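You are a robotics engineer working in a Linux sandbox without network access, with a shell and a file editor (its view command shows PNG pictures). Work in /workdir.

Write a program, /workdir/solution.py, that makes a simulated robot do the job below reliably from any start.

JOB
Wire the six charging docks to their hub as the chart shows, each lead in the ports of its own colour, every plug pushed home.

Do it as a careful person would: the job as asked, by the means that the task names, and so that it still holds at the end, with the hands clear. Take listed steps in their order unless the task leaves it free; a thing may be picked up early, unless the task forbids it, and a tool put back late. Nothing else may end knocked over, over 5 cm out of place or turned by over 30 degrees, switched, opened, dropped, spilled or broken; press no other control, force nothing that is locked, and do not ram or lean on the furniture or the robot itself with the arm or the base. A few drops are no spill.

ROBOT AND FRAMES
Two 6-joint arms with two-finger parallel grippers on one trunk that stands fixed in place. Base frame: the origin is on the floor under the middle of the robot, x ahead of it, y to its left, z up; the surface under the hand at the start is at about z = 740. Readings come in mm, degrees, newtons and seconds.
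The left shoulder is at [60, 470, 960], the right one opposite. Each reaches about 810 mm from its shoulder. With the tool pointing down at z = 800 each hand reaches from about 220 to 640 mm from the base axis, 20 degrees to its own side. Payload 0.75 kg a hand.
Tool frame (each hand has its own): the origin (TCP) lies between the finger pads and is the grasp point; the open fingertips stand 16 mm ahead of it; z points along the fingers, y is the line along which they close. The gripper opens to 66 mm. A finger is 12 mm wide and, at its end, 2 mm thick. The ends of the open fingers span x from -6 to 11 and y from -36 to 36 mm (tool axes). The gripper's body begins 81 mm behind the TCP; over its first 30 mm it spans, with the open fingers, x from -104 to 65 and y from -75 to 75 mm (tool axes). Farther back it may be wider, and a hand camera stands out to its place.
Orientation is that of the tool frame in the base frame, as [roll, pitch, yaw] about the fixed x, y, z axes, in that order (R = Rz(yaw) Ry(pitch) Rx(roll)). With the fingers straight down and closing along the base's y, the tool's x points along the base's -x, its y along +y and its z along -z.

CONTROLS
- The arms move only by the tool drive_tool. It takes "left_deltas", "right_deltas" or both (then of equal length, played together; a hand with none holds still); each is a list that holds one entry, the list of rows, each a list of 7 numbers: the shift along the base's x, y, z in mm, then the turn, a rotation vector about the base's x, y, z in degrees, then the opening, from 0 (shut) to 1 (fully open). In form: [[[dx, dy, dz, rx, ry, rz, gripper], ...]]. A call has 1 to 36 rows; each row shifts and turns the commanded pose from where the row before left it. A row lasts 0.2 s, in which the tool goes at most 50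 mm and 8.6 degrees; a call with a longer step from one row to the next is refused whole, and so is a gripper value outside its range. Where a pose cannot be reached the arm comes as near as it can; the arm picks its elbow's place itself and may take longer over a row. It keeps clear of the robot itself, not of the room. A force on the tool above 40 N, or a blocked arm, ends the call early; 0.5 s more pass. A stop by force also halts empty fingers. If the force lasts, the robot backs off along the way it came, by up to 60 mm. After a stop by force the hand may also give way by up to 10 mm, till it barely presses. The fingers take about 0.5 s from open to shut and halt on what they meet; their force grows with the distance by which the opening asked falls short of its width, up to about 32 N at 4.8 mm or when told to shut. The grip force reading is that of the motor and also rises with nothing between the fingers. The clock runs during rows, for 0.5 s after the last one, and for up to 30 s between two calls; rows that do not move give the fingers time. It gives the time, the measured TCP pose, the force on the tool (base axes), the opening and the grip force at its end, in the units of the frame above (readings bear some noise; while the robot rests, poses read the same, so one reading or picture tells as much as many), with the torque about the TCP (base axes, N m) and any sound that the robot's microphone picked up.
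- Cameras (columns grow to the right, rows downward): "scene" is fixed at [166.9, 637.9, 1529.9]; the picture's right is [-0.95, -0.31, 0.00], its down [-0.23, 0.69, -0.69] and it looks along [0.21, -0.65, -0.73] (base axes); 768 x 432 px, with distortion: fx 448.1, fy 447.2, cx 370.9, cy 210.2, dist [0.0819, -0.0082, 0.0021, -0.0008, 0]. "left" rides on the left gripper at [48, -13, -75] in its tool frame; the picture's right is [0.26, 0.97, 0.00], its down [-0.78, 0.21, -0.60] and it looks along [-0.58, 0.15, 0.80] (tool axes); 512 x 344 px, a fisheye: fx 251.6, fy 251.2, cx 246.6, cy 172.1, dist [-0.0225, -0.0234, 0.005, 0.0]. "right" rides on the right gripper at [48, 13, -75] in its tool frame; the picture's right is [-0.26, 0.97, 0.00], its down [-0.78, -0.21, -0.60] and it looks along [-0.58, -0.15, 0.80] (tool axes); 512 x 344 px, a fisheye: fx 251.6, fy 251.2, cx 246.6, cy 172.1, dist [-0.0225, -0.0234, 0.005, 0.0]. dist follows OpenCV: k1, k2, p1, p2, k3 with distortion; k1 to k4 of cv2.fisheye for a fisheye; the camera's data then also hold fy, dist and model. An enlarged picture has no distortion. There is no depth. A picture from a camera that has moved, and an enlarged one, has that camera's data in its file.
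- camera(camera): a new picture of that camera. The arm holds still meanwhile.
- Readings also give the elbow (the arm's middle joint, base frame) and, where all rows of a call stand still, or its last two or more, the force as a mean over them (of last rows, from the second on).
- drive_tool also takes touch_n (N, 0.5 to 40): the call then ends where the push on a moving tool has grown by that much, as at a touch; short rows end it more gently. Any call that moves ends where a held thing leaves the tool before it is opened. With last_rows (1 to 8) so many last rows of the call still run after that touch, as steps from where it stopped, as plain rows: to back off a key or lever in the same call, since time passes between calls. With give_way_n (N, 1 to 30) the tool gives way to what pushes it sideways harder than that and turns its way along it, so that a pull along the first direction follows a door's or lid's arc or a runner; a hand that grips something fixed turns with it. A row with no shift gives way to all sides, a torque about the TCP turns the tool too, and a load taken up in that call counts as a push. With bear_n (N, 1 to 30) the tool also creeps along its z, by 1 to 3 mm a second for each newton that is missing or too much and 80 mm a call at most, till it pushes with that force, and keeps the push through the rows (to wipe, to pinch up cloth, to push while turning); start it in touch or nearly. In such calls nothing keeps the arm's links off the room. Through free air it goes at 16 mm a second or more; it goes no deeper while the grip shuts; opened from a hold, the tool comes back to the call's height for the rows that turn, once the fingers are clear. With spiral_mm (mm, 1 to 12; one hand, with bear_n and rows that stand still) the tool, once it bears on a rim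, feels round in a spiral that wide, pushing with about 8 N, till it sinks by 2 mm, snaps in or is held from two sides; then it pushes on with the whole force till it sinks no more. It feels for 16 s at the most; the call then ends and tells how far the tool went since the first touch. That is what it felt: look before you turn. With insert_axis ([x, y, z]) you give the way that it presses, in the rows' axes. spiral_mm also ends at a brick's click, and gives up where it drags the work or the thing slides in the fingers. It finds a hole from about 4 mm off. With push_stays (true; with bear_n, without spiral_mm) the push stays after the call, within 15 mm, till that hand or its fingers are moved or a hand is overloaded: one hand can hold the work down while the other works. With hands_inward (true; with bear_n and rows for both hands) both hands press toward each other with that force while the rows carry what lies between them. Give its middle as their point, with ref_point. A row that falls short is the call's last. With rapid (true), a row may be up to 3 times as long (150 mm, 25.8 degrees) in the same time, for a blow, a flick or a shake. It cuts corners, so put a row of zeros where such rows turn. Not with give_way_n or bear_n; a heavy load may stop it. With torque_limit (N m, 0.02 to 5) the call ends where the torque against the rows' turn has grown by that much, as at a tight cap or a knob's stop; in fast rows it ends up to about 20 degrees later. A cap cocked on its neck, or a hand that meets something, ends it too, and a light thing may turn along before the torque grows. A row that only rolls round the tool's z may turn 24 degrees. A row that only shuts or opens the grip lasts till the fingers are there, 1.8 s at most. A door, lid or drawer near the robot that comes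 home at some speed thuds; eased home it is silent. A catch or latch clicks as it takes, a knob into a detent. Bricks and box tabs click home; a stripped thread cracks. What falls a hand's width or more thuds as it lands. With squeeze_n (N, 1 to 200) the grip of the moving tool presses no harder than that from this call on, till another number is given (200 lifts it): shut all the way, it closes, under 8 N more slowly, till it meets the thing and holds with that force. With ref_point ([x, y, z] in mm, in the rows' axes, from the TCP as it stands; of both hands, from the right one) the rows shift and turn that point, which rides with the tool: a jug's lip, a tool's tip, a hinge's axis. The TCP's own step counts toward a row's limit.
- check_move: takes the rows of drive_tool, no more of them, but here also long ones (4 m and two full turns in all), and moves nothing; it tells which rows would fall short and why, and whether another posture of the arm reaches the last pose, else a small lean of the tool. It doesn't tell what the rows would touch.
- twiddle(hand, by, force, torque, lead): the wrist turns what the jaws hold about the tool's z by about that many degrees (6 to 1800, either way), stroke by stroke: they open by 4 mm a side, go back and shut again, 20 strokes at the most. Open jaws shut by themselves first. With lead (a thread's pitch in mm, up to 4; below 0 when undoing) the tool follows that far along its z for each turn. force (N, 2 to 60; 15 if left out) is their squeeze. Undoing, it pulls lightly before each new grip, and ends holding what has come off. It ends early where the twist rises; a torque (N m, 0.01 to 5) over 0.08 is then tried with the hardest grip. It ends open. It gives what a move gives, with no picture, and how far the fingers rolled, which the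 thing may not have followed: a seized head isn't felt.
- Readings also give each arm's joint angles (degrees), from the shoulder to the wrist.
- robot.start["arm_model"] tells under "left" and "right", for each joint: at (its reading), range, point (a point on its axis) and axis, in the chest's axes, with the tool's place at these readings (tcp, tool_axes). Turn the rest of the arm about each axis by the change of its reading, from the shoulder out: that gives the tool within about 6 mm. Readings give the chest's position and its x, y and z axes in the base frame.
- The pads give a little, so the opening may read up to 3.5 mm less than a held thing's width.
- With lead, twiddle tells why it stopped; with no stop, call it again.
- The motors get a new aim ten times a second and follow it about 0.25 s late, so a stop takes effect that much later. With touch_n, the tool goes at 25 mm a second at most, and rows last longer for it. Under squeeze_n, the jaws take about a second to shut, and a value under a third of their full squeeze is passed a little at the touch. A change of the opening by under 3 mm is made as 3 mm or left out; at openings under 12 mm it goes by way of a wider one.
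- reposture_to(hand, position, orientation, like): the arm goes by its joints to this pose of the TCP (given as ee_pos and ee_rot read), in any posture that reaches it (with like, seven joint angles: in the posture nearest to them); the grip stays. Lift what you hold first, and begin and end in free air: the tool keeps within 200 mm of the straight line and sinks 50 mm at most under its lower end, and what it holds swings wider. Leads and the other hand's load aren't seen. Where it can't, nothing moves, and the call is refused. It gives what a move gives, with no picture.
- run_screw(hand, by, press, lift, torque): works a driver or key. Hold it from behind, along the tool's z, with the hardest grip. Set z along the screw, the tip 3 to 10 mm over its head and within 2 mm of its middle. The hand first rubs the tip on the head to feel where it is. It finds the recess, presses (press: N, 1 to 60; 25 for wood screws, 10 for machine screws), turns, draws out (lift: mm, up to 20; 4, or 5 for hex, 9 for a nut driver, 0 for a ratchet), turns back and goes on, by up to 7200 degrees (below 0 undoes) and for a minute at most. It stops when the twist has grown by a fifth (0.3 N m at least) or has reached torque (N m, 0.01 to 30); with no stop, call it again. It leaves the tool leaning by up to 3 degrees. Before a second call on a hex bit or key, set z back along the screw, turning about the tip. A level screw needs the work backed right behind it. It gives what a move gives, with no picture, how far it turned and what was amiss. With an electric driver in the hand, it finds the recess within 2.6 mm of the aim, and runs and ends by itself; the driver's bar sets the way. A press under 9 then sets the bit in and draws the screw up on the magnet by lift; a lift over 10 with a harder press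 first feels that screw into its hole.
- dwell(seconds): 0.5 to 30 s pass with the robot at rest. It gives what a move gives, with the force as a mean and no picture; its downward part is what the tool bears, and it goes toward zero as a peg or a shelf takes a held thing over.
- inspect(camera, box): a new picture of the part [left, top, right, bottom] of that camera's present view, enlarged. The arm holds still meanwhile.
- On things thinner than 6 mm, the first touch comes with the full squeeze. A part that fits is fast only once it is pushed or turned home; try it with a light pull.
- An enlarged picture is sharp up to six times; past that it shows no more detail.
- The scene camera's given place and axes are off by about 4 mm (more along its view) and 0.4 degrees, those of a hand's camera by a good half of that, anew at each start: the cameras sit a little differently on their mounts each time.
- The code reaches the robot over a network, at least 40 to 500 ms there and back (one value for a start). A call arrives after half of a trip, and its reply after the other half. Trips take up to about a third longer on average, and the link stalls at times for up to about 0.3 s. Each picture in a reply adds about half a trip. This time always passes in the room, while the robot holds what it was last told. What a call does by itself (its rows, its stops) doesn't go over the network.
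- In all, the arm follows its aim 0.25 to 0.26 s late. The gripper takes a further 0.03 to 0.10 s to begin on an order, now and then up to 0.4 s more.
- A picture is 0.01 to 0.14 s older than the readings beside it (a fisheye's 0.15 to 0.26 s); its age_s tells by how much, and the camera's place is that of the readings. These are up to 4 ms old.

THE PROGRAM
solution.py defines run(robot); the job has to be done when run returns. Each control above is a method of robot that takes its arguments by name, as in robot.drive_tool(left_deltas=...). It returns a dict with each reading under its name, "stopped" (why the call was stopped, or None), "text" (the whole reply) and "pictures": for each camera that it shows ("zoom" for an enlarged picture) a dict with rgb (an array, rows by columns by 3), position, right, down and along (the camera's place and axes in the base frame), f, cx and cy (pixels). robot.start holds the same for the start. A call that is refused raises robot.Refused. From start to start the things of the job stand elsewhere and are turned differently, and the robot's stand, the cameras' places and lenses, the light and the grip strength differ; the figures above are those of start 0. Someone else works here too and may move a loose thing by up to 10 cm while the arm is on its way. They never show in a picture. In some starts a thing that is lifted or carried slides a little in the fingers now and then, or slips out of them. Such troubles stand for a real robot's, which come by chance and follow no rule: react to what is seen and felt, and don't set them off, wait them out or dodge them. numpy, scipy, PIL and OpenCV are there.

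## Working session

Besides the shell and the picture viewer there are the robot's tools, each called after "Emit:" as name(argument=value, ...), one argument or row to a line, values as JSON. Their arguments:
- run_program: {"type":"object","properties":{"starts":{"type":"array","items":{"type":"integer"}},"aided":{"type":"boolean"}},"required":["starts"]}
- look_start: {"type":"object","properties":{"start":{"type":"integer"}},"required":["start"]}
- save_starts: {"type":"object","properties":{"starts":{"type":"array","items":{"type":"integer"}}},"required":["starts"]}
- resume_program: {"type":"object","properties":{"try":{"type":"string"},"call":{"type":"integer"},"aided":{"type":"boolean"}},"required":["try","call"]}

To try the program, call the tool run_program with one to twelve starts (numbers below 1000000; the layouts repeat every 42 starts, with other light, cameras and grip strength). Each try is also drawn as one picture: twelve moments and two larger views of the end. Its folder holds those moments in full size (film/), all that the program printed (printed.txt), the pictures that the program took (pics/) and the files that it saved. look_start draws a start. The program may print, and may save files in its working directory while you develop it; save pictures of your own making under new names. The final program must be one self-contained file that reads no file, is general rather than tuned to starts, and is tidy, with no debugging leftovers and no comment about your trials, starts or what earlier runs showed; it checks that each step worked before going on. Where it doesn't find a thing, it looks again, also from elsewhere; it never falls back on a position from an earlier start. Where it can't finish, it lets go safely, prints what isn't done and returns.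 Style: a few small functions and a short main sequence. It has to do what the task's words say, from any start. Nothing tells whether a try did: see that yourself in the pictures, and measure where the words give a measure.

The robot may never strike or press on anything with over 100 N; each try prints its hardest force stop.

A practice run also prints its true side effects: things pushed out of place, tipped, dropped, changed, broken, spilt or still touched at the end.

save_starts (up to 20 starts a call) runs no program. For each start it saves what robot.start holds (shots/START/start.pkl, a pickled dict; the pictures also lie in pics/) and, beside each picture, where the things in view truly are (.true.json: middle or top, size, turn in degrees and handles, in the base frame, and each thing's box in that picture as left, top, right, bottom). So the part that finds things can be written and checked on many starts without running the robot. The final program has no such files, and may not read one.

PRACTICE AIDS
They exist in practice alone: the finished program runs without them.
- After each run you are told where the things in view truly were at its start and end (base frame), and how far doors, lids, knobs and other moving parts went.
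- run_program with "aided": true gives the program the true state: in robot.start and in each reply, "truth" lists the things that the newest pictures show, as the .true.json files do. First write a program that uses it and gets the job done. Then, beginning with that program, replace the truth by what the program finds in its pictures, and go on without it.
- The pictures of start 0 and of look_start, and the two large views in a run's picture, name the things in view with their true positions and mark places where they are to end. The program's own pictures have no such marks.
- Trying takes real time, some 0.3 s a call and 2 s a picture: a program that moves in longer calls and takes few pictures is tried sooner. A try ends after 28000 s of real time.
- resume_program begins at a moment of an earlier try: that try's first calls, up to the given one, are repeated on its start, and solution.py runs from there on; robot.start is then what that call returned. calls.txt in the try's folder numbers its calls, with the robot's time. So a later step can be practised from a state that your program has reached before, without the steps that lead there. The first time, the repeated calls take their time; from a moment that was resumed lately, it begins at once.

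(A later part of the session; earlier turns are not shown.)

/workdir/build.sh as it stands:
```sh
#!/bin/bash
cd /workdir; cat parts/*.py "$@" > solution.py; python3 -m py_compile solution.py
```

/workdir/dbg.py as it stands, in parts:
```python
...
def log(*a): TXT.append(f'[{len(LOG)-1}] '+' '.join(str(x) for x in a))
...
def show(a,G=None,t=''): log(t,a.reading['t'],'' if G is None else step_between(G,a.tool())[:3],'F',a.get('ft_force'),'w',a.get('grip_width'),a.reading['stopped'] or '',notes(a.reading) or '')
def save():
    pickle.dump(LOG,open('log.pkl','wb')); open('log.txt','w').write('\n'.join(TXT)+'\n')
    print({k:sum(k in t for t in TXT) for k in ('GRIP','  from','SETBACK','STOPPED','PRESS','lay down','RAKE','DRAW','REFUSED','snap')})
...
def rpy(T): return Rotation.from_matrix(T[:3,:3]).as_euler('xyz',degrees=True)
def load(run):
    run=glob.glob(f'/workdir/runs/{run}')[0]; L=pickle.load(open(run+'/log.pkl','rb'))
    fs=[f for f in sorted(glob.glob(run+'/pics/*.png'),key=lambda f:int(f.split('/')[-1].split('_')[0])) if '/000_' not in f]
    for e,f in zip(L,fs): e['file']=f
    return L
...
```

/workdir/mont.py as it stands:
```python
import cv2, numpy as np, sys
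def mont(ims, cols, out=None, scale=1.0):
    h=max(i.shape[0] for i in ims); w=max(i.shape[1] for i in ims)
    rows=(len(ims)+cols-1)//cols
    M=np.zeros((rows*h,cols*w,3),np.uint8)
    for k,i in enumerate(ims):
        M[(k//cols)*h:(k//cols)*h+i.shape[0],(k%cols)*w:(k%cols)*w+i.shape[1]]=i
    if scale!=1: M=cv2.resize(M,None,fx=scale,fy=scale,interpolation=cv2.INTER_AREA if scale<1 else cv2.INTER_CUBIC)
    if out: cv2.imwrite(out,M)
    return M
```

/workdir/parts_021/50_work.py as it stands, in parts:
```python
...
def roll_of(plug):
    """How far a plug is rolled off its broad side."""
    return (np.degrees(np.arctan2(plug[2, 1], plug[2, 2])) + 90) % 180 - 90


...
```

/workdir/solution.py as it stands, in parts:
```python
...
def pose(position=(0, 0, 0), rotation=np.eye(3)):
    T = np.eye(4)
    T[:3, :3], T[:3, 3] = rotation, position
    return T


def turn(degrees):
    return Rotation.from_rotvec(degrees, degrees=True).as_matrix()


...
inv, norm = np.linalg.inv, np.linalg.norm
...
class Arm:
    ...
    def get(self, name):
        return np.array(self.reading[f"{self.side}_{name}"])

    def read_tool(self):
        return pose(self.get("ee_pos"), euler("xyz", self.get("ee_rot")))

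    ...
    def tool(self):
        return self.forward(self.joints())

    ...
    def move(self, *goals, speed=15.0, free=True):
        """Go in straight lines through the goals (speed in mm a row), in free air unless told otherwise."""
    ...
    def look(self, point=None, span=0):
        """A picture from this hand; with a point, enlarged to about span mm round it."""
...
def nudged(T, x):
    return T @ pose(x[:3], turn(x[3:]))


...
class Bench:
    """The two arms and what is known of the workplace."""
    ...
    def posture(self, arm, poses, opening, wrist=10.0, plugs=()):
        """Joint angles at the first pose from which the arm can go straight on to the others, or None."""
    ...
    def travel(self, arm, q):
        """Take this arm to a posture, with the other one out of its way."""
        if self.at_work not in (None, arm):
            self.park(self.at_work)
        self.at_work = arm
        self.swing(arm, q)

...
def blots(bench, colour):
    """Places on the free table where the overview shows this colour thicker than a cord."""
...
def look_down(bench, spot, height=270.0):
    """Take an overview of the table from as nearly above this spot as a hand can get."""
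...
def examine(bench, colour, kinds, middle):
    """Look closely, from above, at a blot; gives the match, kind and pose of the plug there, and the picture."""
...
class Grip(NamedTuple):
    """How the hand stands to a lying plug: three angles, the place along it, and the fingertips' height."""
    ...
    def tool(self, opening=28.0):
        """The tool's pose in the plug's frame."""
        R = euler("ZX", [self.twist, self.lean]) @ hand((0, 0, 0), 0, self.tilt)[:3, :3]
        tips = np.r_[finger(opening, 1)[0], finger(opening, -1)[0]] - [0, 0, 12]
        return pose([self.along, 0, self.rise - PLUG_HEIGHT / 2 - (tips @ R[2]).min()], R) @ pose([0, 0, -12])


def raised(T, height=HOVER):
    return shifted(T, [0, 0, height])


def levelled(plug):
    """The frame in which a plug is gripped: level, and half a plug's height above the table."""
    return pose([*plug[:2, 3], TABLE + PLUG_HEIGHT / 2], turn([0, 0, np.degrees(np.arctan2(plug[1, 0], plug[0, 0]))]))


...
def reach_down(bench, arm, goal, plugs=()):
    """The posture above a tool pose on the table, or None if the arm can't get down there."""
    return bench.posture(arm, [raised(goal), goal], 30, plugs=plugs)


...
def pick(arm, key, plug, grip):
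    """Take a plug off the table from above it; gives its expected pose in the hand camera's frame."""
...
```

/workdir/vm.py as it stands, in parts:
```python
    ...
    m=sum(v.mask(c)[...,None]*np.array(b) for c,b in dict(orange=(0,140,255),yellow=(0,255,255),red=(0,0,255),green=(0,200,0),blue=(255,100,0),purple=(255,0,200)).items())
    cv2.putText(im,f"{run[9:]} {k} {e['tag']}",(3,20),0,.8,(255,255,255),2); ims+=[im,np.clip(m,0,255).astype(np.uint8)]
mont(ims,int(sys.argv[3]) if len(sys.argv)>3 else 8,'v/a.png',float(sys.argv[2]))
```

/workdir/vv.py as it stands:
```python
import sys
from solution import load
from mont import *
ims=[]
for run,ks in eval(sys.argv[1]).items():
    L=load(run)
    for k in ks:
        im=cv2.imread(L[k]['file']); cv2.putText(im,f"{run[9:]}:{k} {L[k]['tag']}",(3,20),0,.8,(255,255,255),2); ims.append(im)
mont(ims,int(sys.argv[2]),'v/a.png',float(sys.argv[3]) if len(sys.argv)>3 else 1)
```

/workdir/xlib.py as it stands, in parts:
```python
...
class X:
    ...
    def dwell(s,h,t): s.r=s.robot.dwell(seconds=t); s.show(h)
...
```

View /workdir/v/a.png

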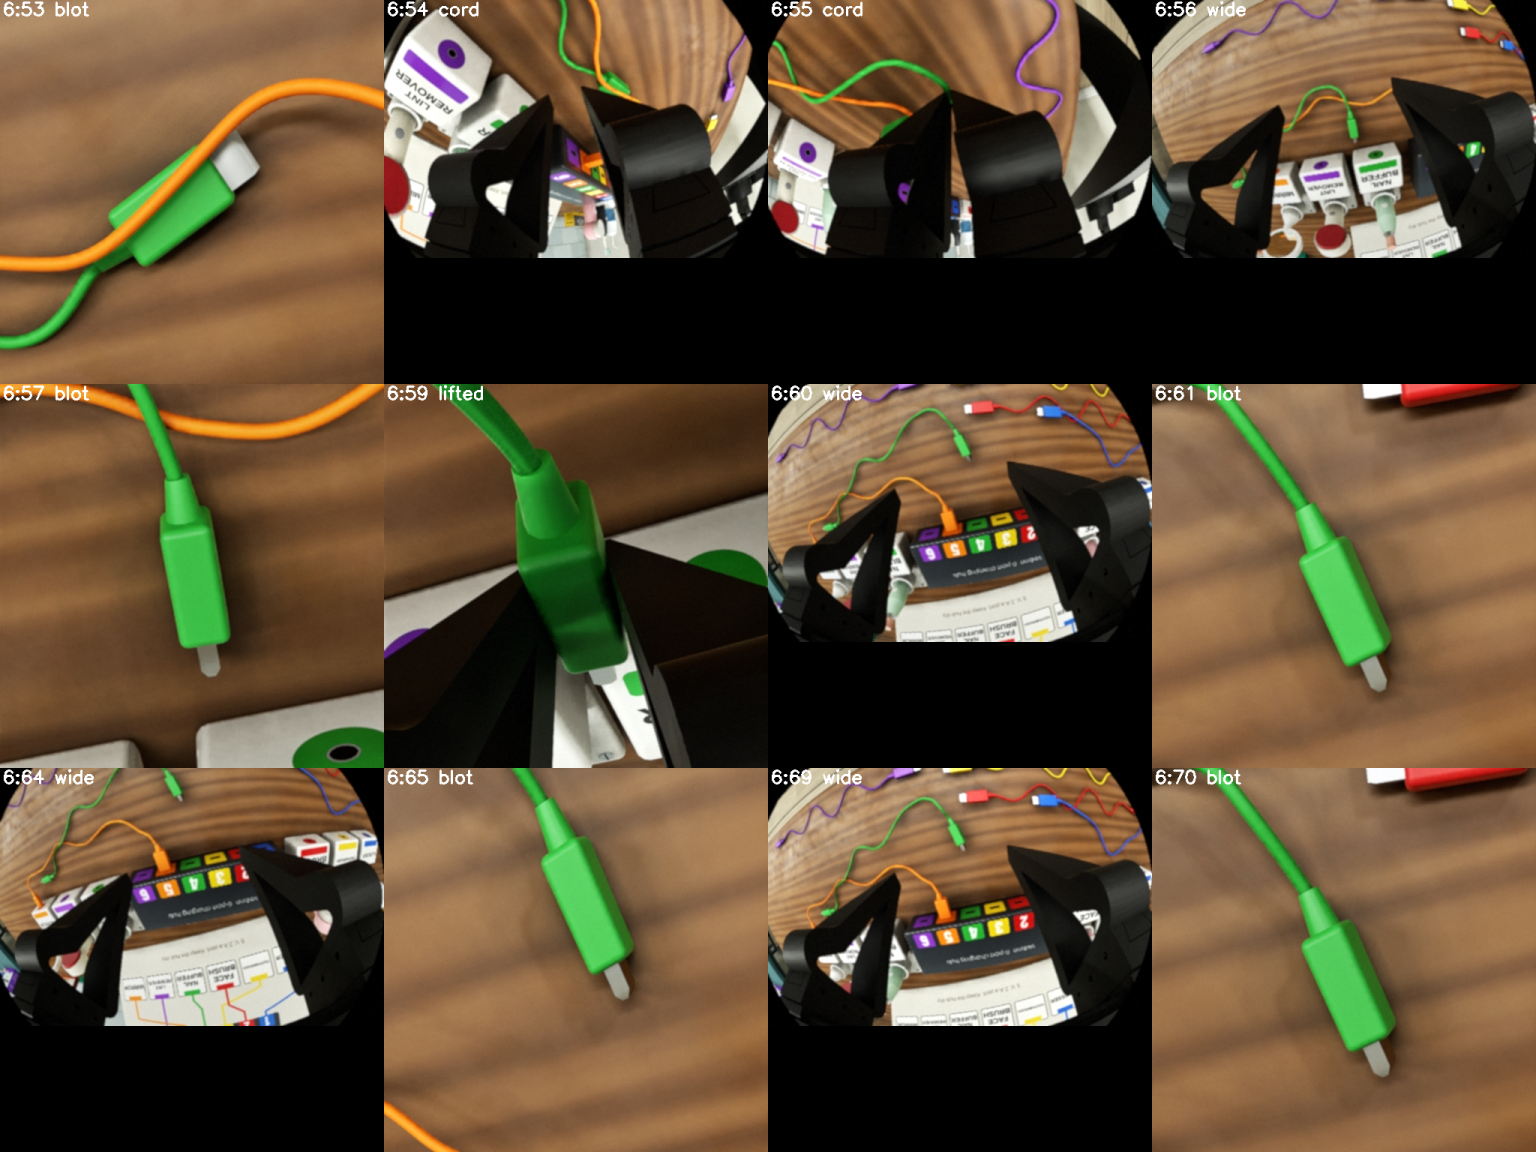

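```bash
cd /workdir && for s in 8 0 9 23 24; do echo "== $s"; grep -A40 DRAW runs/021_start$s/log.txt | grep "DRAW\|lying\|drawn\|SETB\|STOPP\|lay down\|RAKE" | cut -c1-165 | head -$([ $s = 24 ] && echo 24 || echo 12); done
```

```text
== 8
[74] DRAW ('green', 'flat') right 6 47 [20  0  0  0  0] [ 442.15 -318.36  746.  ] [ 369.95 -307.88  746.  ] [ 328.28 -329.63  746.  ]
[75] drawn 371.8 [ 2.58  0.63 31.95] F [ 2.3 -0.1 -0.8] w 2.0  
[78] lying green round [0.55 0.92 0.56 0.38] [ 362.87 -296.6   746.06] [ 1.06 -1.56 41.13]
[80] lying green round [1.   0.38 0.39 0.39] [ 407.89 -612.15  745.77] [  8.51  -1.24 -92.76]
[83] lying green flat [0.84 0.35 0.62 0.32 0.46 0.23 0.49 0.24 0.84 0.53] [ 362.28 -297.29  743.77] [90.78  0.02 40.79]
[85] lay down [-105.    0.  -24.] [ 0.    0.   -0.61] True True
[87] lying green round [0.89 0.54 0.41 0.29] [ 391.05 -211.82  745.92] [-2.95  0.38 36.93]
[89] lying green round [0.97 0.54 0.45 0.24] [ 397.53 -548.68  743.65] [  3.56  -1.11 -89.34]
[92] lying green round [0.87 0.2  0.28 0.46] [ 391.47 -211.79  744.99] [-4.73 -0.69 36.75]
[94] lying green round [0.98 0.35 0.51 0.25] [ 397.49 -548.8   743.1 ] [  2.26  -1.71 -89.4 ]
[97] lying green round [0.92 0.26 0.51 0.27] [ 390.45 -211.84  745.84] [-3.82 -0.45 37.54]
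[99] lying green round [0.97 0.34 0.63 0.29] [ 397.53 -548.85  743.48] [  3.36  -0.28 -89.33]
== 0
[66] DRAW ('green', 'round') right 34 289 [20  0  0  0  0] [ 454.93 -295.75  746.  ] [ 449.56 -365.34  746.  ] [ 380.22 -222.26  746.  ]
[67] drawn 335.0 [ 0.48  0.38 28.83] F [ 1.9  0.3 -1.1] w 1.4  
[70] lying green round [0.98 0.39] [ 443.1  -364.16  746.35] [  3.62   1.59 -80.08]
[78] lying blue flat [0.74 0.5  0.93 0.25] [453.43 -13.78 745.75] [  4.94  -0.35 -65.8 ]
[78] DRAW ('blue', 'flat') left 32 194 [20  0  0  0  0] [435.25 110.04 746.  ] [403.34 141.19 746.  ] [356.91 284.88 746.  ]
[79] drawn 428.4 [ 2.53 -1.36 33.86] F [ 4.8 -2.4 -1.1] w 2.0  
[82] lying blue flat [0.66 0.38 0.99 0.61] [429.65 161.69 741.75] [  2.3   -0.42 -52.84]
[84] lay down [-155.   -0.  -24.] [ 0.    0.   -0.59] True False
[86] lying blue flat [0.67 0.24 0.99 0.62] [400.91 -10.37 743.59] [ 1.42  0.27 -6.39]
[94] lying blue round [0.98 0.44] [441.14 212.68 744.41] [ 3.5  -1.07 30.8 ]
== 9
[73] DRAW ('blue', 'flat') left 6 27 [20  0  0  0  0] [343.52 -66.44 746.  ] [381.48  30.51 746.  ] [395.14  75.48 746.  ]
[74] drawn 401.4 [-0.09  0.21 31.74] F [-0.9 -0.2 -1.9] w 2.5  
[77] lying blue flat [0.59 0.29 0.97 0.65] [391.37  28.15 741.7 ] [  5.06   1.38 -91.35]
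[79] lay down [-155.    0.  -24.] [ 0.    0.   -0.04] True False
[81] lying blue flat [0.58 0.31 0.99 0.35] [357.2  -64.01 743.85] [ -0.4    3.72 -18.33]
== 23
[72] DRAW ('red', 'round') left 34 201 [20  0  0  0  0] [387.34 123.4  746.  ] [397.36 141.1  746.  ] [343.07  -8.35 746.  ]
[73] drawn 381.8 [ 1.16  0.87 30.29] F [ 2.4 -3.5  0.4] w 2.2  
[76] lying red round [0.6  0.96] [415.45 121.64 743.85] [-5.34 -1.43 59.05]
[83] lying orange flat [0.54 0.38 0.96 0.34] [ 304.59 -175.11  744.84] [  0.74  -0.35 105.69]
== 24
[60] DRAW ('green', 'round') right 30 176 [20  0  0  0  0] [ 346.94 -364.42  746.  ] [ 350.88 -294.93  746.  ] [ 310.34 -157.8   746.  ]
[61] drawn 287.9 [-0.72 -0.9  29.08] F [-0.4  0.1  0. ] w 2.2  
[64] lying green round [0.96 0.56] [ 373.18 -299.17  746.05] [  2.2    2.14 -93.17]
[64] DRAW ('green', 'round') right 10 129 [20  0  0  0  0] [ 357.23 -240.33  746.  ] [ 326.9  -234.52  746.  ] [ 290.23 -183.29  746.  ]
[65] SETBACK the fingers missed it or caught something else
[67] lying green round [0.96 0.56] [ 372.87 -298.51  745.61] [  2.    -0.28 -93.39]
[67] DRAW ('green', 'round') right 10 123 [20  0  0  0  0] [ 357.53 -239.45  746.  ] [ 326.9  -234.52  746.  ] [ 290.15 -183.35  746.  ]
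[68] SETBACK the fingers missed it or caught something else
[70] lying green round [0.96 0.35] [ 373.03 -298.22  746.04] [  2.22   1.18 -93.65]
[72] SETBACK another cord came up with it
[74] lying green round [0.97 0.53] [ 375.79 -302.12  745.46] [  1.39   0.86 -95.39]
[74] RAKE ('green', 'round') right 20 [ 375.79 -302.12  745.46]
[76] lying green round [0.96 0.36] [ 335.49 -305.26  745.48] [   2.27    0.55 -125.14]
[117] DRAW ('red', 'round') left 4 98 [20  0  0  0  0] [410.66 166.84 746.  ] [357.41 176.43 746.  ] [320.49 163.86 746.  ]
[118] drawn 726.8 [-0.12 -0.34 29.04] F [ 0.5 -1.2 -0.9] w 1.9  
[121] lying red round [0.98 0.56] [339.51 195.51 743.57] [-0.78  1.27 62.58]
[128] lying yellow flat [0.37 0.44 0.99 0.61] [257.99 -54.38 743.01] [  2.62  -1.39 -93.78]
[148] DRAW ('purple', 'flat') right 6 67 [20  0  0  0  0] [ 307.06 -302.28  746.  ] [ 351.32 -329.66  746.  ] [ 373.15 -371.28  746.  ]
[149] drawn 967.8 [-1.18 -0.65 29.86] F [-1.1 -0.4  0.3] w 2.2  
[152] lying purple flat [0.67 0.24 1.   0.35] [ 384.48 -328.97  744.07] [-1.    0.33 66.25]
[159] lying purple round [0.98 0.39] [ 248.94 -506.37  744.56] [  -4.12    0.8  -109.67]
```

```bash
cd /workdir && grep -n "^\[16[0-3]\]" runs/021_start6/log.txt | cut -c1-160;  python3 vv.py "{'021_start6':[158,160,161,162,163,165,173,174]}" 4 0.7
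```

```text
371:[160] lying green flat [0.95 0.29] [ 396.8  -110.44  744.49] [-6.94 -1.19 14.8 ]
372:[160] crowded [0. 0. 0. 0.] False 0
373:[160] GRIP ('green', 'flat') right [25.   -5.55  0.   -1.    0.  ] 0 831.3
374:[160] swing right 0 [ 55.39  30.31 100.29 -33.59  38.08  64.07]
375:[161] hover 0.74 [ 4.67  0.7   0.08 -0.36 -0.49  1.02]
376:[161] down 841.2 [0.7  0.62 4.27] F [-1.7 -3.1  2.8] w 26.6  
377:[161] shut 842.8 [1.5  0.83 4.48] F [-3.3 -2.9  2.6] w 10.9  
378:[162] swing right 0 [ 52.44  36.2   90.87 -30.44  41.15  73.24]
379:[163] held [0.41 0.12 0.47 0.34 0.18] [-0.31 -0.4  -0.91  0.16  6.82  0.21] 10.9
380:[163] lay down [-105.    0.  -24.] [0.   0.   0.32] True True
381:[163] swing right 40 [ 48.25  28.17 115.77 -24.24 -10.71  82.88]
382:[163] SETBACK it doesn't sit well in the fingers
383:[163] swing right 0 [45.53 47.37 42.56  9.96 99.68 46.34]
```

View /workdir/v/a.png

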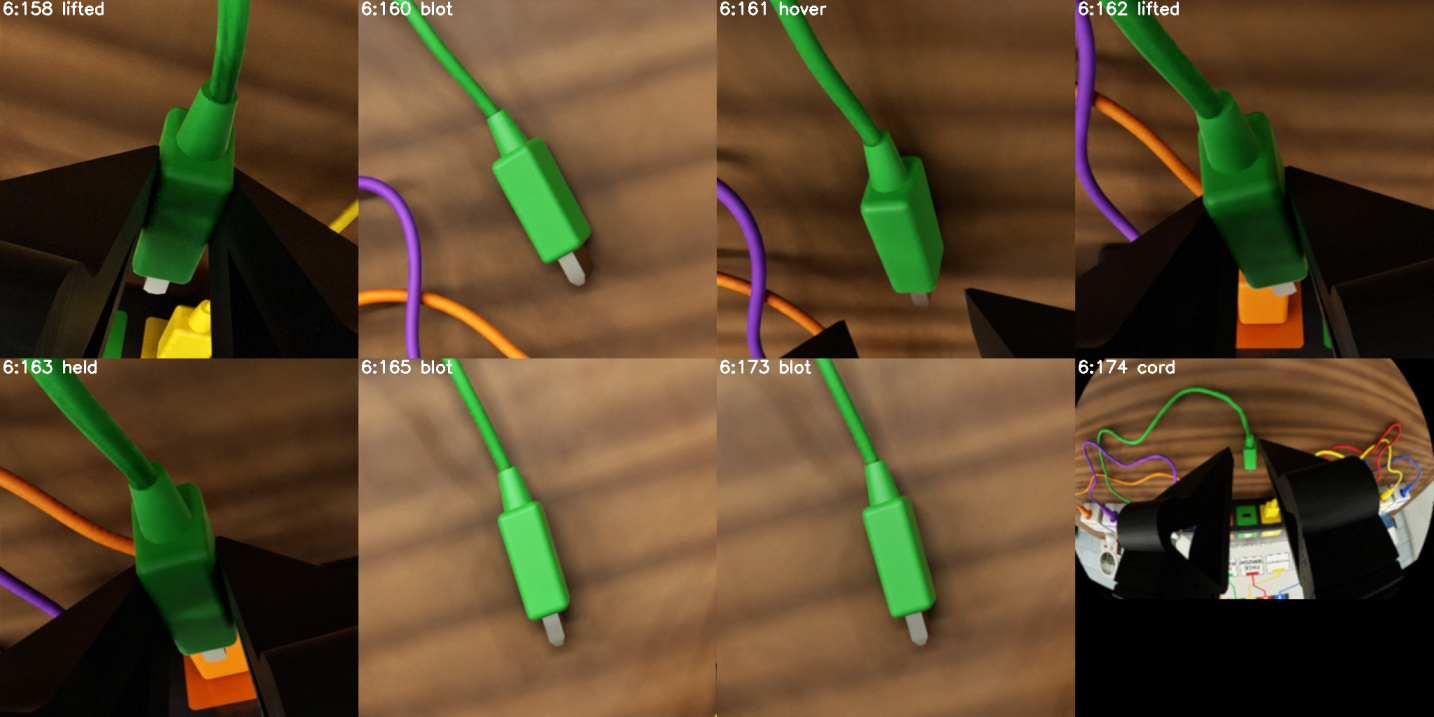

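```bash
cd /workdir && head -5 runs/021_start6/calls.txt; awk '$0 ~ /22[0-9]\.[0-9]/' runs/021_start6/calls.txt | head -20; grep adjust runs/021_start6/log.txt | tail -1; grep "\] down" runs/021_start6/log.txt | head -4
```

```text
1 1.8 s reposture_to
2 3.0 s dwell
3 4.9 s reposture_to
4 6.1 s dwell
5 8.3 s reposture_to
188 220.7 s drive_tool
189 222.3 s drive_tool
190 224.8 s drive_tool
191 227.0 s reposture_to
192 228.2 s dwell
193 229.7 s drive_tool
194 229.8 s camera
897 1221.2 s reposture_to
898 1222.3 s dwell
899 1225.1 s drive_tool
900 1226.7 s drive_tool
901 1229.0 s drive_tool
[11] adjust [501.54 -51.     0.32  -0.46   0.42  -0.72   0.57   1.38  -1.75   0.38   0.71   1.72   0.04   0.02   0.01   0.62  -0.01  -0.2   -2.09   1.51   2.62   0.29   0.31  -2.05   0.14  -0.03  -0.01] 0.5608016194218275
[36] down 104.8 [1.32 1.52 3.67] F [ 2.  -2.7 12. ] w 35.8  
[47] down 162.3 [-0.4   0.02  3.18] F [-10.9  -1.9  12.3] w 22.1  
[54] down 211.9 [1.09 0.77 2.84] F [-3.5 -2.1  8. ] w 18.5  
[58] down 239.7 [1.6  1.05 1.97] F [-0.7 -0.7  1.8] w 26.9  
```

```bash
cd /workdir && cat > mkres.py <<'E'
"""mkres.py RUN START : writes res_state.py (bench state of that try, for experiments with resume_program)"""
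import sys,re,pickle,base64
from solution import *
run,start=sys.argv[1],int(sys.argv[2])
L=load(run); s=pickle.load(open(f'shots/{start}/start.pkl','rb'))
s={k:v for k,v in s.items() if k not in('pictures','truth')}|{'pictures':{c:{k:v for k,v in s['pictures'][c].items() if k!='rgb'} for c in('left','right')}}
x=np.array(re.findall(r'adjust \[([^\]]*)\]',open(f'runs/{run}/log.txt').read())[-1].split(),float)
d=dict(start=s,x=x,hub=L[0]['hub'],ports=L[0]['ports'])
open('res_state.py','w').write(f'''
import base64
STATE=pickle.loads(base64.b64decode({base64.b64encode(pickle.dumps(d))!r}))
class Proxy:
    def __init__(s,r,start): s.r=r; s.start=start
    def __getattr__(s,k): return getattr(s.r,k)
def restore(robot,side,home=()):
    st=STATE['start']
    for p in st['pictures'].values(): p['rgb']=np.zeros((344,512,3),np.uint8)
    b=Bench(Proxy(robot,st)); b.hub=STATE['hub']; b.ports=STATE['ports']
    r=robot.dwell(seconds=0.5)
    for a,(e,m) in zip(b.arms,STATE['x'][3:].reshape(-1,2,6)):
        a.reading=r; a.error=e; a.mount=nudged(a.read_mount,m); a.aim=a.read_tool(); a.opening=float(np.clip(a.get('grip_width'),0,66))
        if a.side==side: b.at_work=a
    for k in home: b.home[k]=0; b.latched.add(k); b.pushed.append(k)
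    return b
''')
E
python3 mkres.py 021_start6 6 && cat > e1.py <<'E'

def side_look(b,p,tag):
    l=b.arms[0]; TAG[0]=tag; l.look(p,110)
def run(robot):
    try:
        b=restore(robot,'right',[('orange','flat'),('orange','round')]); key=('green','flat'); r=b.arms[1]; l=b.arms[0]
        r.pad_depths=[3.0]; r.pad_sides=[0.0]
        b.last_seen[key]=np.array([458,-251,746.])
        for lean in (42,-42,42,-42):
            look_down(b,b.last_seen[key])
            m=min(blots(b,'green'),key=lambda m:norm(m-b.last_seen[key]))
            match,kind,plug,view=examine(b,'green',['flat'],m)
            print('before',lean,round(match,2),plug[:3,3],rpy(plug))
            grip=Grip(10)
            q=reach_down(b,r,levelled(plug)@grip.tool(),b.home)
            if q is None: grip=Grip(25); q=reach_down(b,r,levelled(plug)@grip.tool(),b.home)
            b.travel(r,q); pick(r,key,plug,grip); print('w',r.get('grip_width'))
            place=pose([370,-170,746.]); goal=place@grip._replace(lean=lean).tool(18)
            q=bench_q=b.posture(r,[raised(goal),goal],30,0)
            if q is None: print('no posture'); place=pose([370,-170,746.],turn([0,0,-30*np.sign(lean)])); goal=place@grip._replace(lean=lean).tool(18); q=b.posture(r,[raised(goal),goal],30,0)
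            b.travel(r,q)
            r.move(raised(goal,5),speed=8,free=False); show(r,goal,'low'); TAG[0]='low'; r.look(place[:3,3],80)
            r.grip(30); show(r,goal,'open'); TAG[0]='open'; r.look(place[:3,3],80)
            r.move(goal@pose([0,0,-25]),speed=6,free=False); TAG[0]='back'; r.look(place[:3,3],80)
            r.move(raised(goal@pose([0,0,-25]),40),speed=10); TAG[0]='up'; r.look(place[:3,3],80)
            b.last_seen[key]=place[:3,3]
        look_down(b,b.last_seen[key]); m=min(blots(b,'green'),key=lambda m:norm(m-b.last_seen[key]))
        match,kind,plug,view=examine(b,'green',['flat'],m); print('after',round(match,2),plug[:3,3],rpy(plug))
    finally: save()
E
./build.sh dbg.py res_state.py e1.py
```

```text
(no output)
```

Emit:
resume_program(
  try="021_start6",
  call=193,
)

```text
start 6: the program ran to its end; ended at 368 s after 111 calls; force stops 0; side effects: none; picture: runs/022_start6/film.png
truly, at the start (base frame, mm): blue lead middle [420.0, 246.0, 743.0]; flat blue plug middle [365.0, 82.0, 746.0], turned 175.0 degrees; round blue plug middle [393.0, 420.0, 746.0], turned -5.0 degrees; yellow lead middle [309.0, 137.0, 742.0]; flat yellow plug middle [295.0, -32.0, 746.0], turned 175.0 degrees; round yellow plug middle [322.0, 306.0, 746.0], turned -5.0 degrees; red lead middle [364.0, 148.0, 742.0]; flat red plug middle [345.0, -21.0, 746.0], turned 174.0 degrees; round red plug middle [383.0, 316.0, 746.0], turned -6.0 degrees; green lead middle [457.0, -365.0, 742.0]; flat green plug middle [431.0, -189.0, 746.0], turned 18.0 degrees; round green plug middle [535.0, -512.0, 746.0], turned -162.0 degrees; purple lead middle [270.0, -280.0, 742.0]; flat purple plug middle [276.0, -111.0, 746.0], turned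 -2.0 degrees; round purple plug middle [263.0, -450.0, 746.0], turned 178.0 degrees; orange lead middle [443.0, -278.0, 746.0]
truly, at the end (base frame, mm): blue lead middle [420.0, 246.0, 743.0]; flat blue plug middle [365.0, 82.0, 746.0], turned 175.0 degrees; round blue plug middle [393.0, 420.0, 746.0], turned -5.0 degrees; yellow lead middle [309.0, 137.0, 742.0]; flat yellow plug middle [295.0, -32.0, 746.0], turned 175.0 degrees; round yellow plug middle [322.0, 306.0, 746.0], turned -5.0 degrees; red lead middle [364.0, 148.0, 742.0]; flat red plug middle [345.0, -21.0, 746.0], turned 174.0 degrees; round red plug middle [383.0, 316.0, 746.0], turned -6.0 degrees; green lead middle [376.0, -270.0, 751.0]; flat green plug middle [369.0, -171.0, 748.0], turned 54.0 degrees; round green plug middle [433.0, -421.0, 746.0], turned 35.0 degrees; purple lead middle [270.0, -280.0, 742.0]; flat purple plug middle [276.0, -111.0, 746.0], turned -2.0 degrees; round purple plug middle [263.0, -450.0, 746.0], turned 178.0 degrees; orange lead middle [428.0, -254.0, 755.0]
before 42 0.84 [ 458.15 -251.69  744.56] [90.17 -0.55 -2.39]
w 10.9
before -42 0.83 [ 363.95 -152.48  743.99] [89.63 -1.39 16.  ]
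w 10.9
before 42 0.84 [ 368.09 -168.78  745.47] [89.26 -0.87  0.39]
w 10.9
before -42 0.83 [ 359.66 -154.27  746.05] [89.93 -2.03 10.03]
w 10.9
after 0.85 [ 367.34 -172.31  747.33] [88.95 -1.54 -8.71]
{'GRIP': 0, '  from': 0, 'SETBACK': 0, 'STOPPED': 0, 'PRESS': 0, 'lay down': 0, 'RAKE': 0, 'DRAW': 0, 'REFUSED': 0, 'snap': 0}
```

```bash
cd /workdir && ls runs/022_start6/pics | head -5; grep "low\|open" runs/022_start6/log.txt | cut -c1-120; python3 - <<'E'
from solution import *
from mont import *
L=load('022_start6'); ims=[]
for k,e in enumerate(L):
    if e['tag'] in('low','open','back','up'):
        im=cv2.imread(e['file']); cv2.putText(im,f"{k} {e['tag']}",(3,20),0,.8,(255,255,255),2); ims.append(im)
mont(ims,4,'v/a.png',.65)
E
```

```text
229_right.json
229_right.png
230_zoom.json
230_zoom.png
236_zoom.json
[3] low 258.0 [1.41 0.34 4.64] F [-0.5 -0.5  0.6] w 10.9  
[4] open 259.6 [1.27 1.61 6.13] F [-0.6 -0.4  3. ] w 29.4  
[11] low 291.1 [0.48 0.48 5.95] F [-3.2 -4.6  0.2] w 10.9  
[12] open 292.7 [0.68 0.58 6.05] F [2.3 5.8 3.7] w 29.1  
[19] low 324.4 [-1.34 -0.26  3.54] F [-1.2 -2.4  0.1] w 10.9  
[20] open 326.1 [-0.6   1.93  6.07] F [-4.4 -2.8  3.3] w 29.4  
[27] low 357.5 [ 0.5  -0.32  6.24] F [-2.3 -3.4  0.2] w 10.9  
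[28] open 358.9 [ 0.59 -0.32  6.34] F [-1.1 -2.2  1.6] w 29.4  
```

View /workdir/v/a.png

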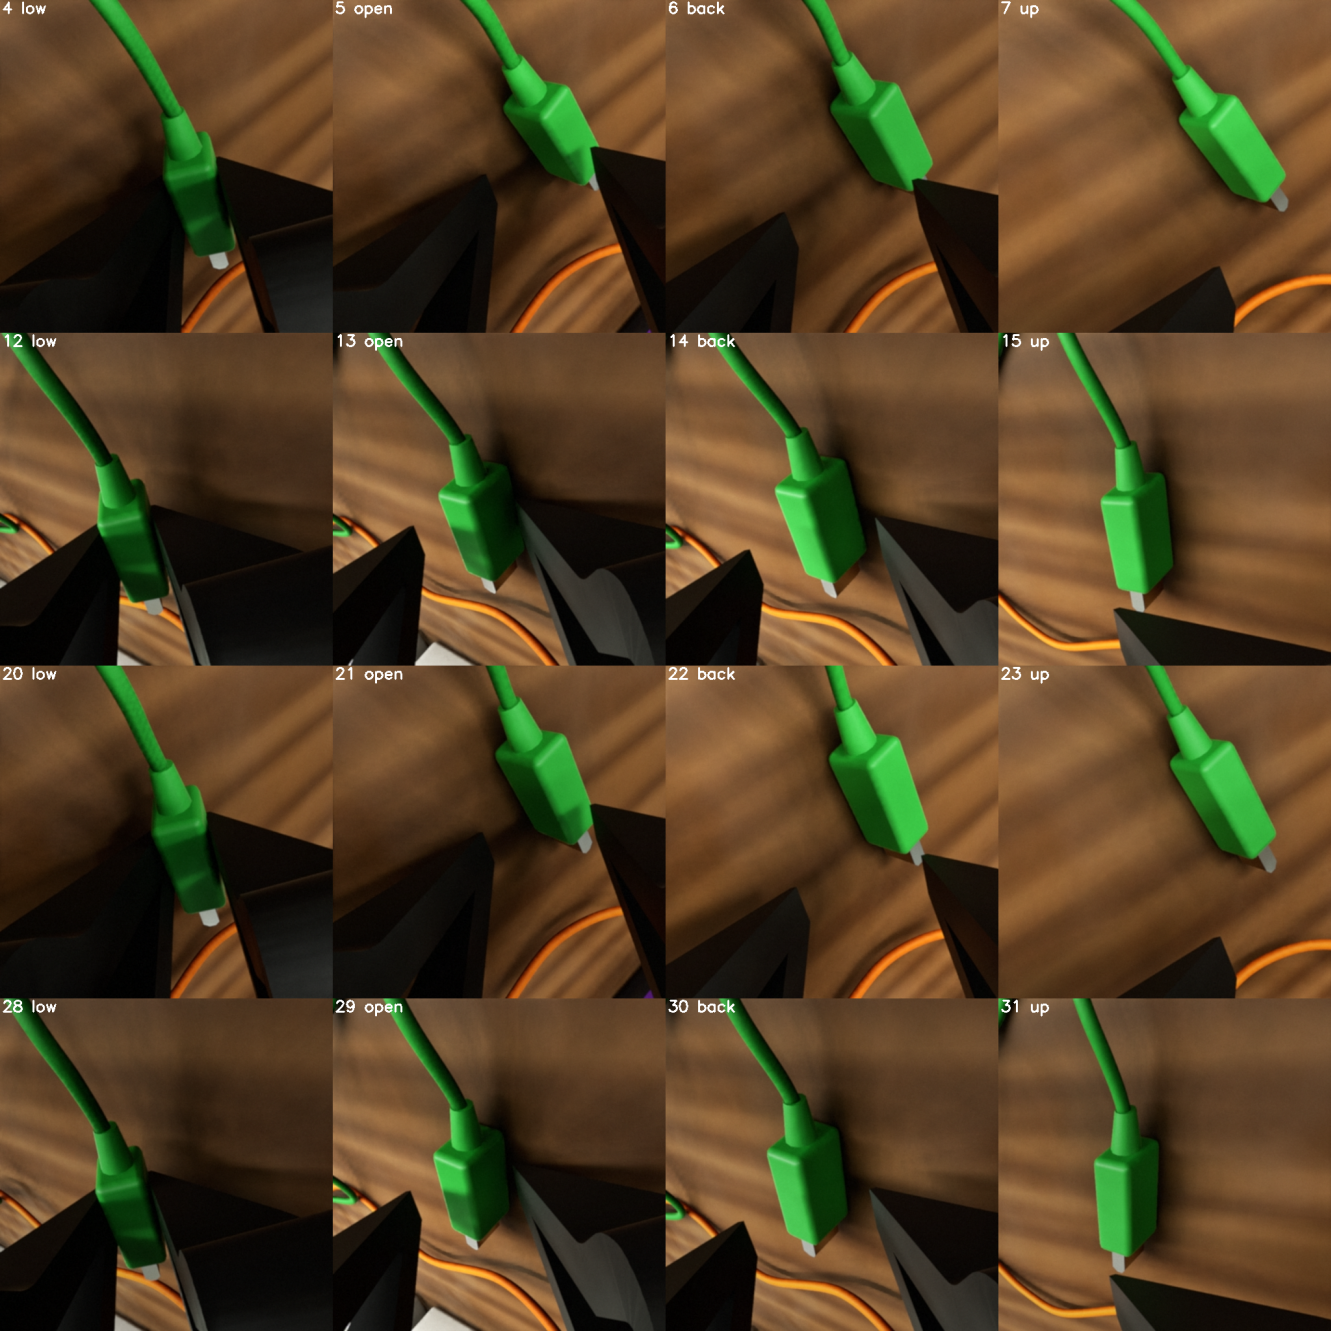

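```bash
cd /workdir && ls runs/022_start6/film runs/022_start6 | head -40; python3 - <<'E'
from solution import *
from mont import *
L=load('022_start6'); M=load('021_start6'); ims=[]
for e,t in [(M[52],'021:52'),(M[56],'021:56'),(L[8],'8'),(L[16],'16'),(L[24],'24'),(L[32],'32')]:
    im=cv2.resize(cv2.imread(e['file'])[:220,40:420],None,fx=2,fy=2,interpolation=cv2.INTER_CUBIC); cv2.putText(im,f"{t} {e['tag']}",(3,20),0,.8,(255,255,255),2); ims.append(im)
cv2.imwrite('v/a.png',np.vstack([np.hstack(ims[i:i+2]) for i in (0,2,4)]))
E
```

```text
runs/022_start6:
calls.txt
film
film.png
log.pkl
log.txt
pics
printed.txt
solution.py

runs/022_start6/film:
00_0s.png
01_23s.png
02_42s.png
03_65s.png
04_91s.png
05_109s.png
06_138s.png
07_164s.png
08_205s.png
09_258s.png
10_304s.png
11_368s.png
```

View /workdir/v/a.png

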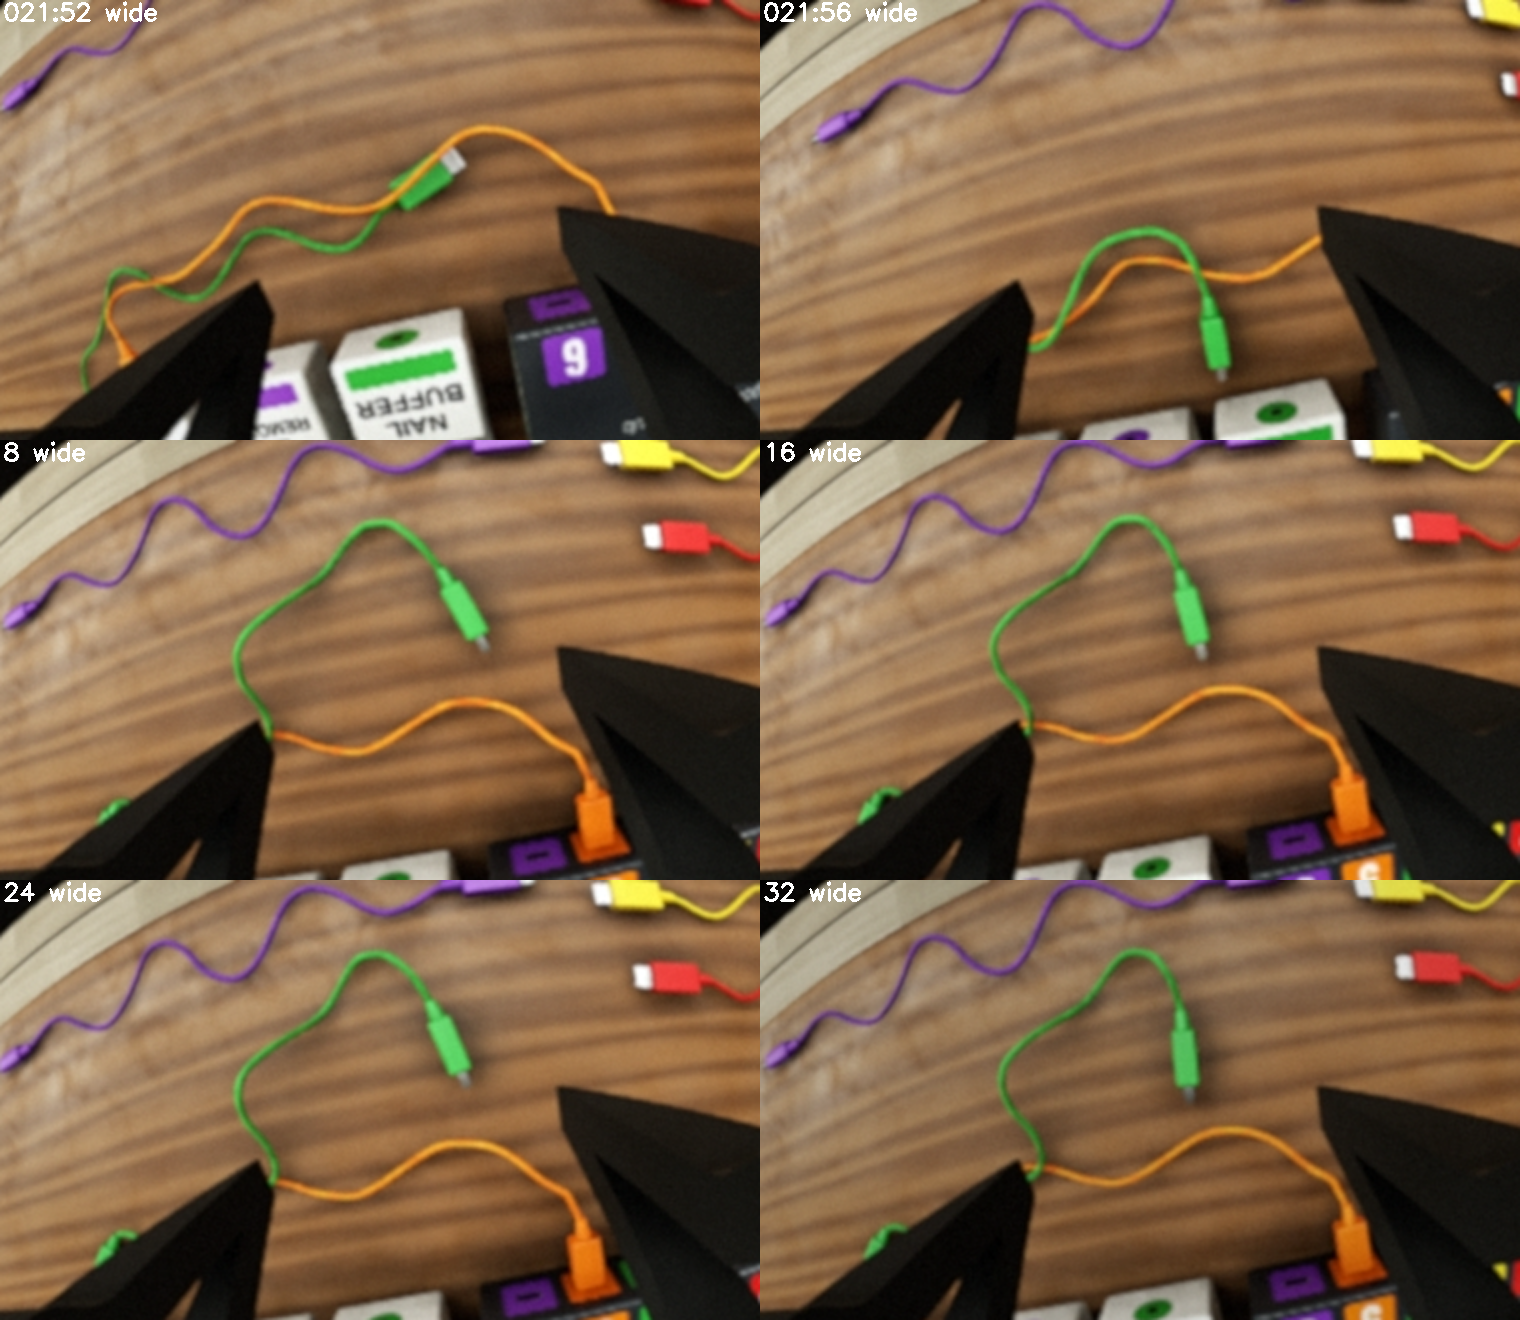

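```bash
cd /workdir
cat > e2.py <<'E'

def state(b,key,t):
    look_down(b,b.last_seen[key])
    m=min(blots(b,key[0]),key=lambda m:norm(m-b.last_seen[key]))
    match,kind,plug,view=examine(b,key[0],['flat'],m)
    print(t,round(match,2),plug[:3,3],rpy(plug)); return plug
def run(robot):
    try:
        b=restore(robot,'right',[('orange','flat'),('orange','round')]); key=('green','flat'); r=b.arms[1]; l=b.arms[0]
        r.pad_depths=[3.0]; r.pad_sides=[0.0]
        b.last_seen[key]=np.array([458,-251,746.])
        for y in (-120,-40,40):
            plug=state(b,key,'before')
            if abs(roll_of(plug))<45: break
            for grip in (Grip(10),Grip(25),Grip(0)):
                q=reach_down(b,r,levelled(plug)@grip.tool(),b.home)
                if q is not None: break
            b.travel(r,q); pick(r,key,plug,grip); print('w',r.get('grip_width'))
            for x,lean in product((370,395,345),(42,-42)):
                place=pose([x,y,746.],turn([0,0,80])); goal=place@grip._replace(lean=lean).tool(18)
                q=b.posture(r,[raised(goal),goal],30,0,b.home)
                if q is not None: break
            print('place',x,y,lean,q)
            b.travel(r,q)
            r.move(raised(goal,5),speed=8,free=False); show(r,goal,'low'); TAG[0]='low'; r.look()
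            r.grip(30); show(r,goal,'open'); TAG[0]='open'; r.look(place[:3,3],80)
            r.move(goal@pose([0,0,-25]),raised(goal@pose([0,0,-25]),40),speed=10); TAG[0]='up'; r.look(place[:3,3],80)
            b.last_seen[key]=place[:3,3]
        state(b,key,'after'); look_down(b,[380,-200])
    finally: save()
E
./build.sh dbg.py res_state.py e2.py
```

```text
(no output)
```

Emit:
resume_program(
  try="021_start6",
  call=193,
)

```text
start 6: the program ran to its end; ended at 270 s after 36 calls; force stops 0; side effects: none; picture: runs/023_start6/film.png
truly, at the start (base frame, mm): blue lead middle [420.0, 246.0, 743.0]; flat blue plug middle [365.0, 82.0, 746.0], turned 175.0 degrees; round blue plug middle [393.0, 420.0, 746.0], turned -5.0 degrees; yellow lead middle [309.0, 137.0, 742.0]; flat yellow plug middle [295.0, -32.0, 746.0], turned 175.0 degrees; round yellow plug middle [322.0, 306.0, 746.0], turned -5.0 degrees; red lead middle [364.0, 148.0, 742.0]; flat red plug middle [345.0, -21.0, 746.0], turned 174.0 degrees; round red plug middle [383.0, 316.0, 746.0], turned -6.0 degrees; green lead middle [457.0, -365.0, 742.0]; flat green plug middle [431.0, -189.0, 746.0], turned 18.0 degrees; round green plug middle [535.0, -512.0, 746.0], turned -162.0 degrees; purple lead middle [270.0, -280.0, 742.0]; flat purple plug middle [276.0, -111.0, 746.0], turned -2.0 degrees; round purple plug middle [263.0, -450.0, 746.0], turned 178.0 degrees; orange lead middle [443.0, -278.0, 746.0]
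truly, at the end (base frame, mm): blue lead middle [420.0, 246.0, 743.0]; flat blue plug middle [365.0, 82.0, 746.0], turned 175.0 degrees; round blue plug middle [393.0, 420.0, 746.0], turned -5.0 degrees; yellow lead middle [309.0, 137.0, 742.0]; flat yellow plug middle [295.0, -32.0, 746.0], turned 175.0 degrees; round yellow plug middle [322.0, 306.0, 746.0], turned -5.0 degrees; red lead middle [364.0, 148.0, 742.0]; flat red plug middle [345.0, -21.0, 746.0], turned 174.0 degrees; round red plug middle [383.0, 316.0, 746.0], turned -6.0 degrees; green lead middle [431.0, -293.0, 749.0]; flat green plug middle [394.0, -122.0, 752.0], turned -2.0 degrees; round green plug middle [502.0, -455.0, 746.0], turned -179.0 degrees; purple lead middle [270.0, -280.0, 742.0]; flat purple plug middle [276.0, -111.0, 746.0], turned -2.0 degrees; round purple plug middle [263.0, -450.0, 746.0], turned 178.0 degrees; orange lead middle [430.0, -254.0, 755.0]
before 0.84 [ 458.13 -251.74  744.28] [90.21 -0.42 -2.39]
w 10.9
place 370 -120 -42 [ 63.77  27.63 114.58 -73.61  37.52  41.22]
before 0.93 [ 392.3  -122.    746.61] [-0.12 -2.41 92.84]
after 0.89 [ 392.47 -121.84  746.23] [-0.12 -0.63 92.32]
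{'GRIP': 0, '  from': 0, 'SETBACK': 0, 'STOPPED': 0, 'PRESS': 0, 'lay down': 0, 'RAKE': 0, 'DRAW': 0, 'REFUSED': 0, 'snap': 0}
```

```bash
cd /workdir && python3 vv.py "{'023_start6':[4,5,6,7,8,11]}" 3 1
```

```text
(no output)
```

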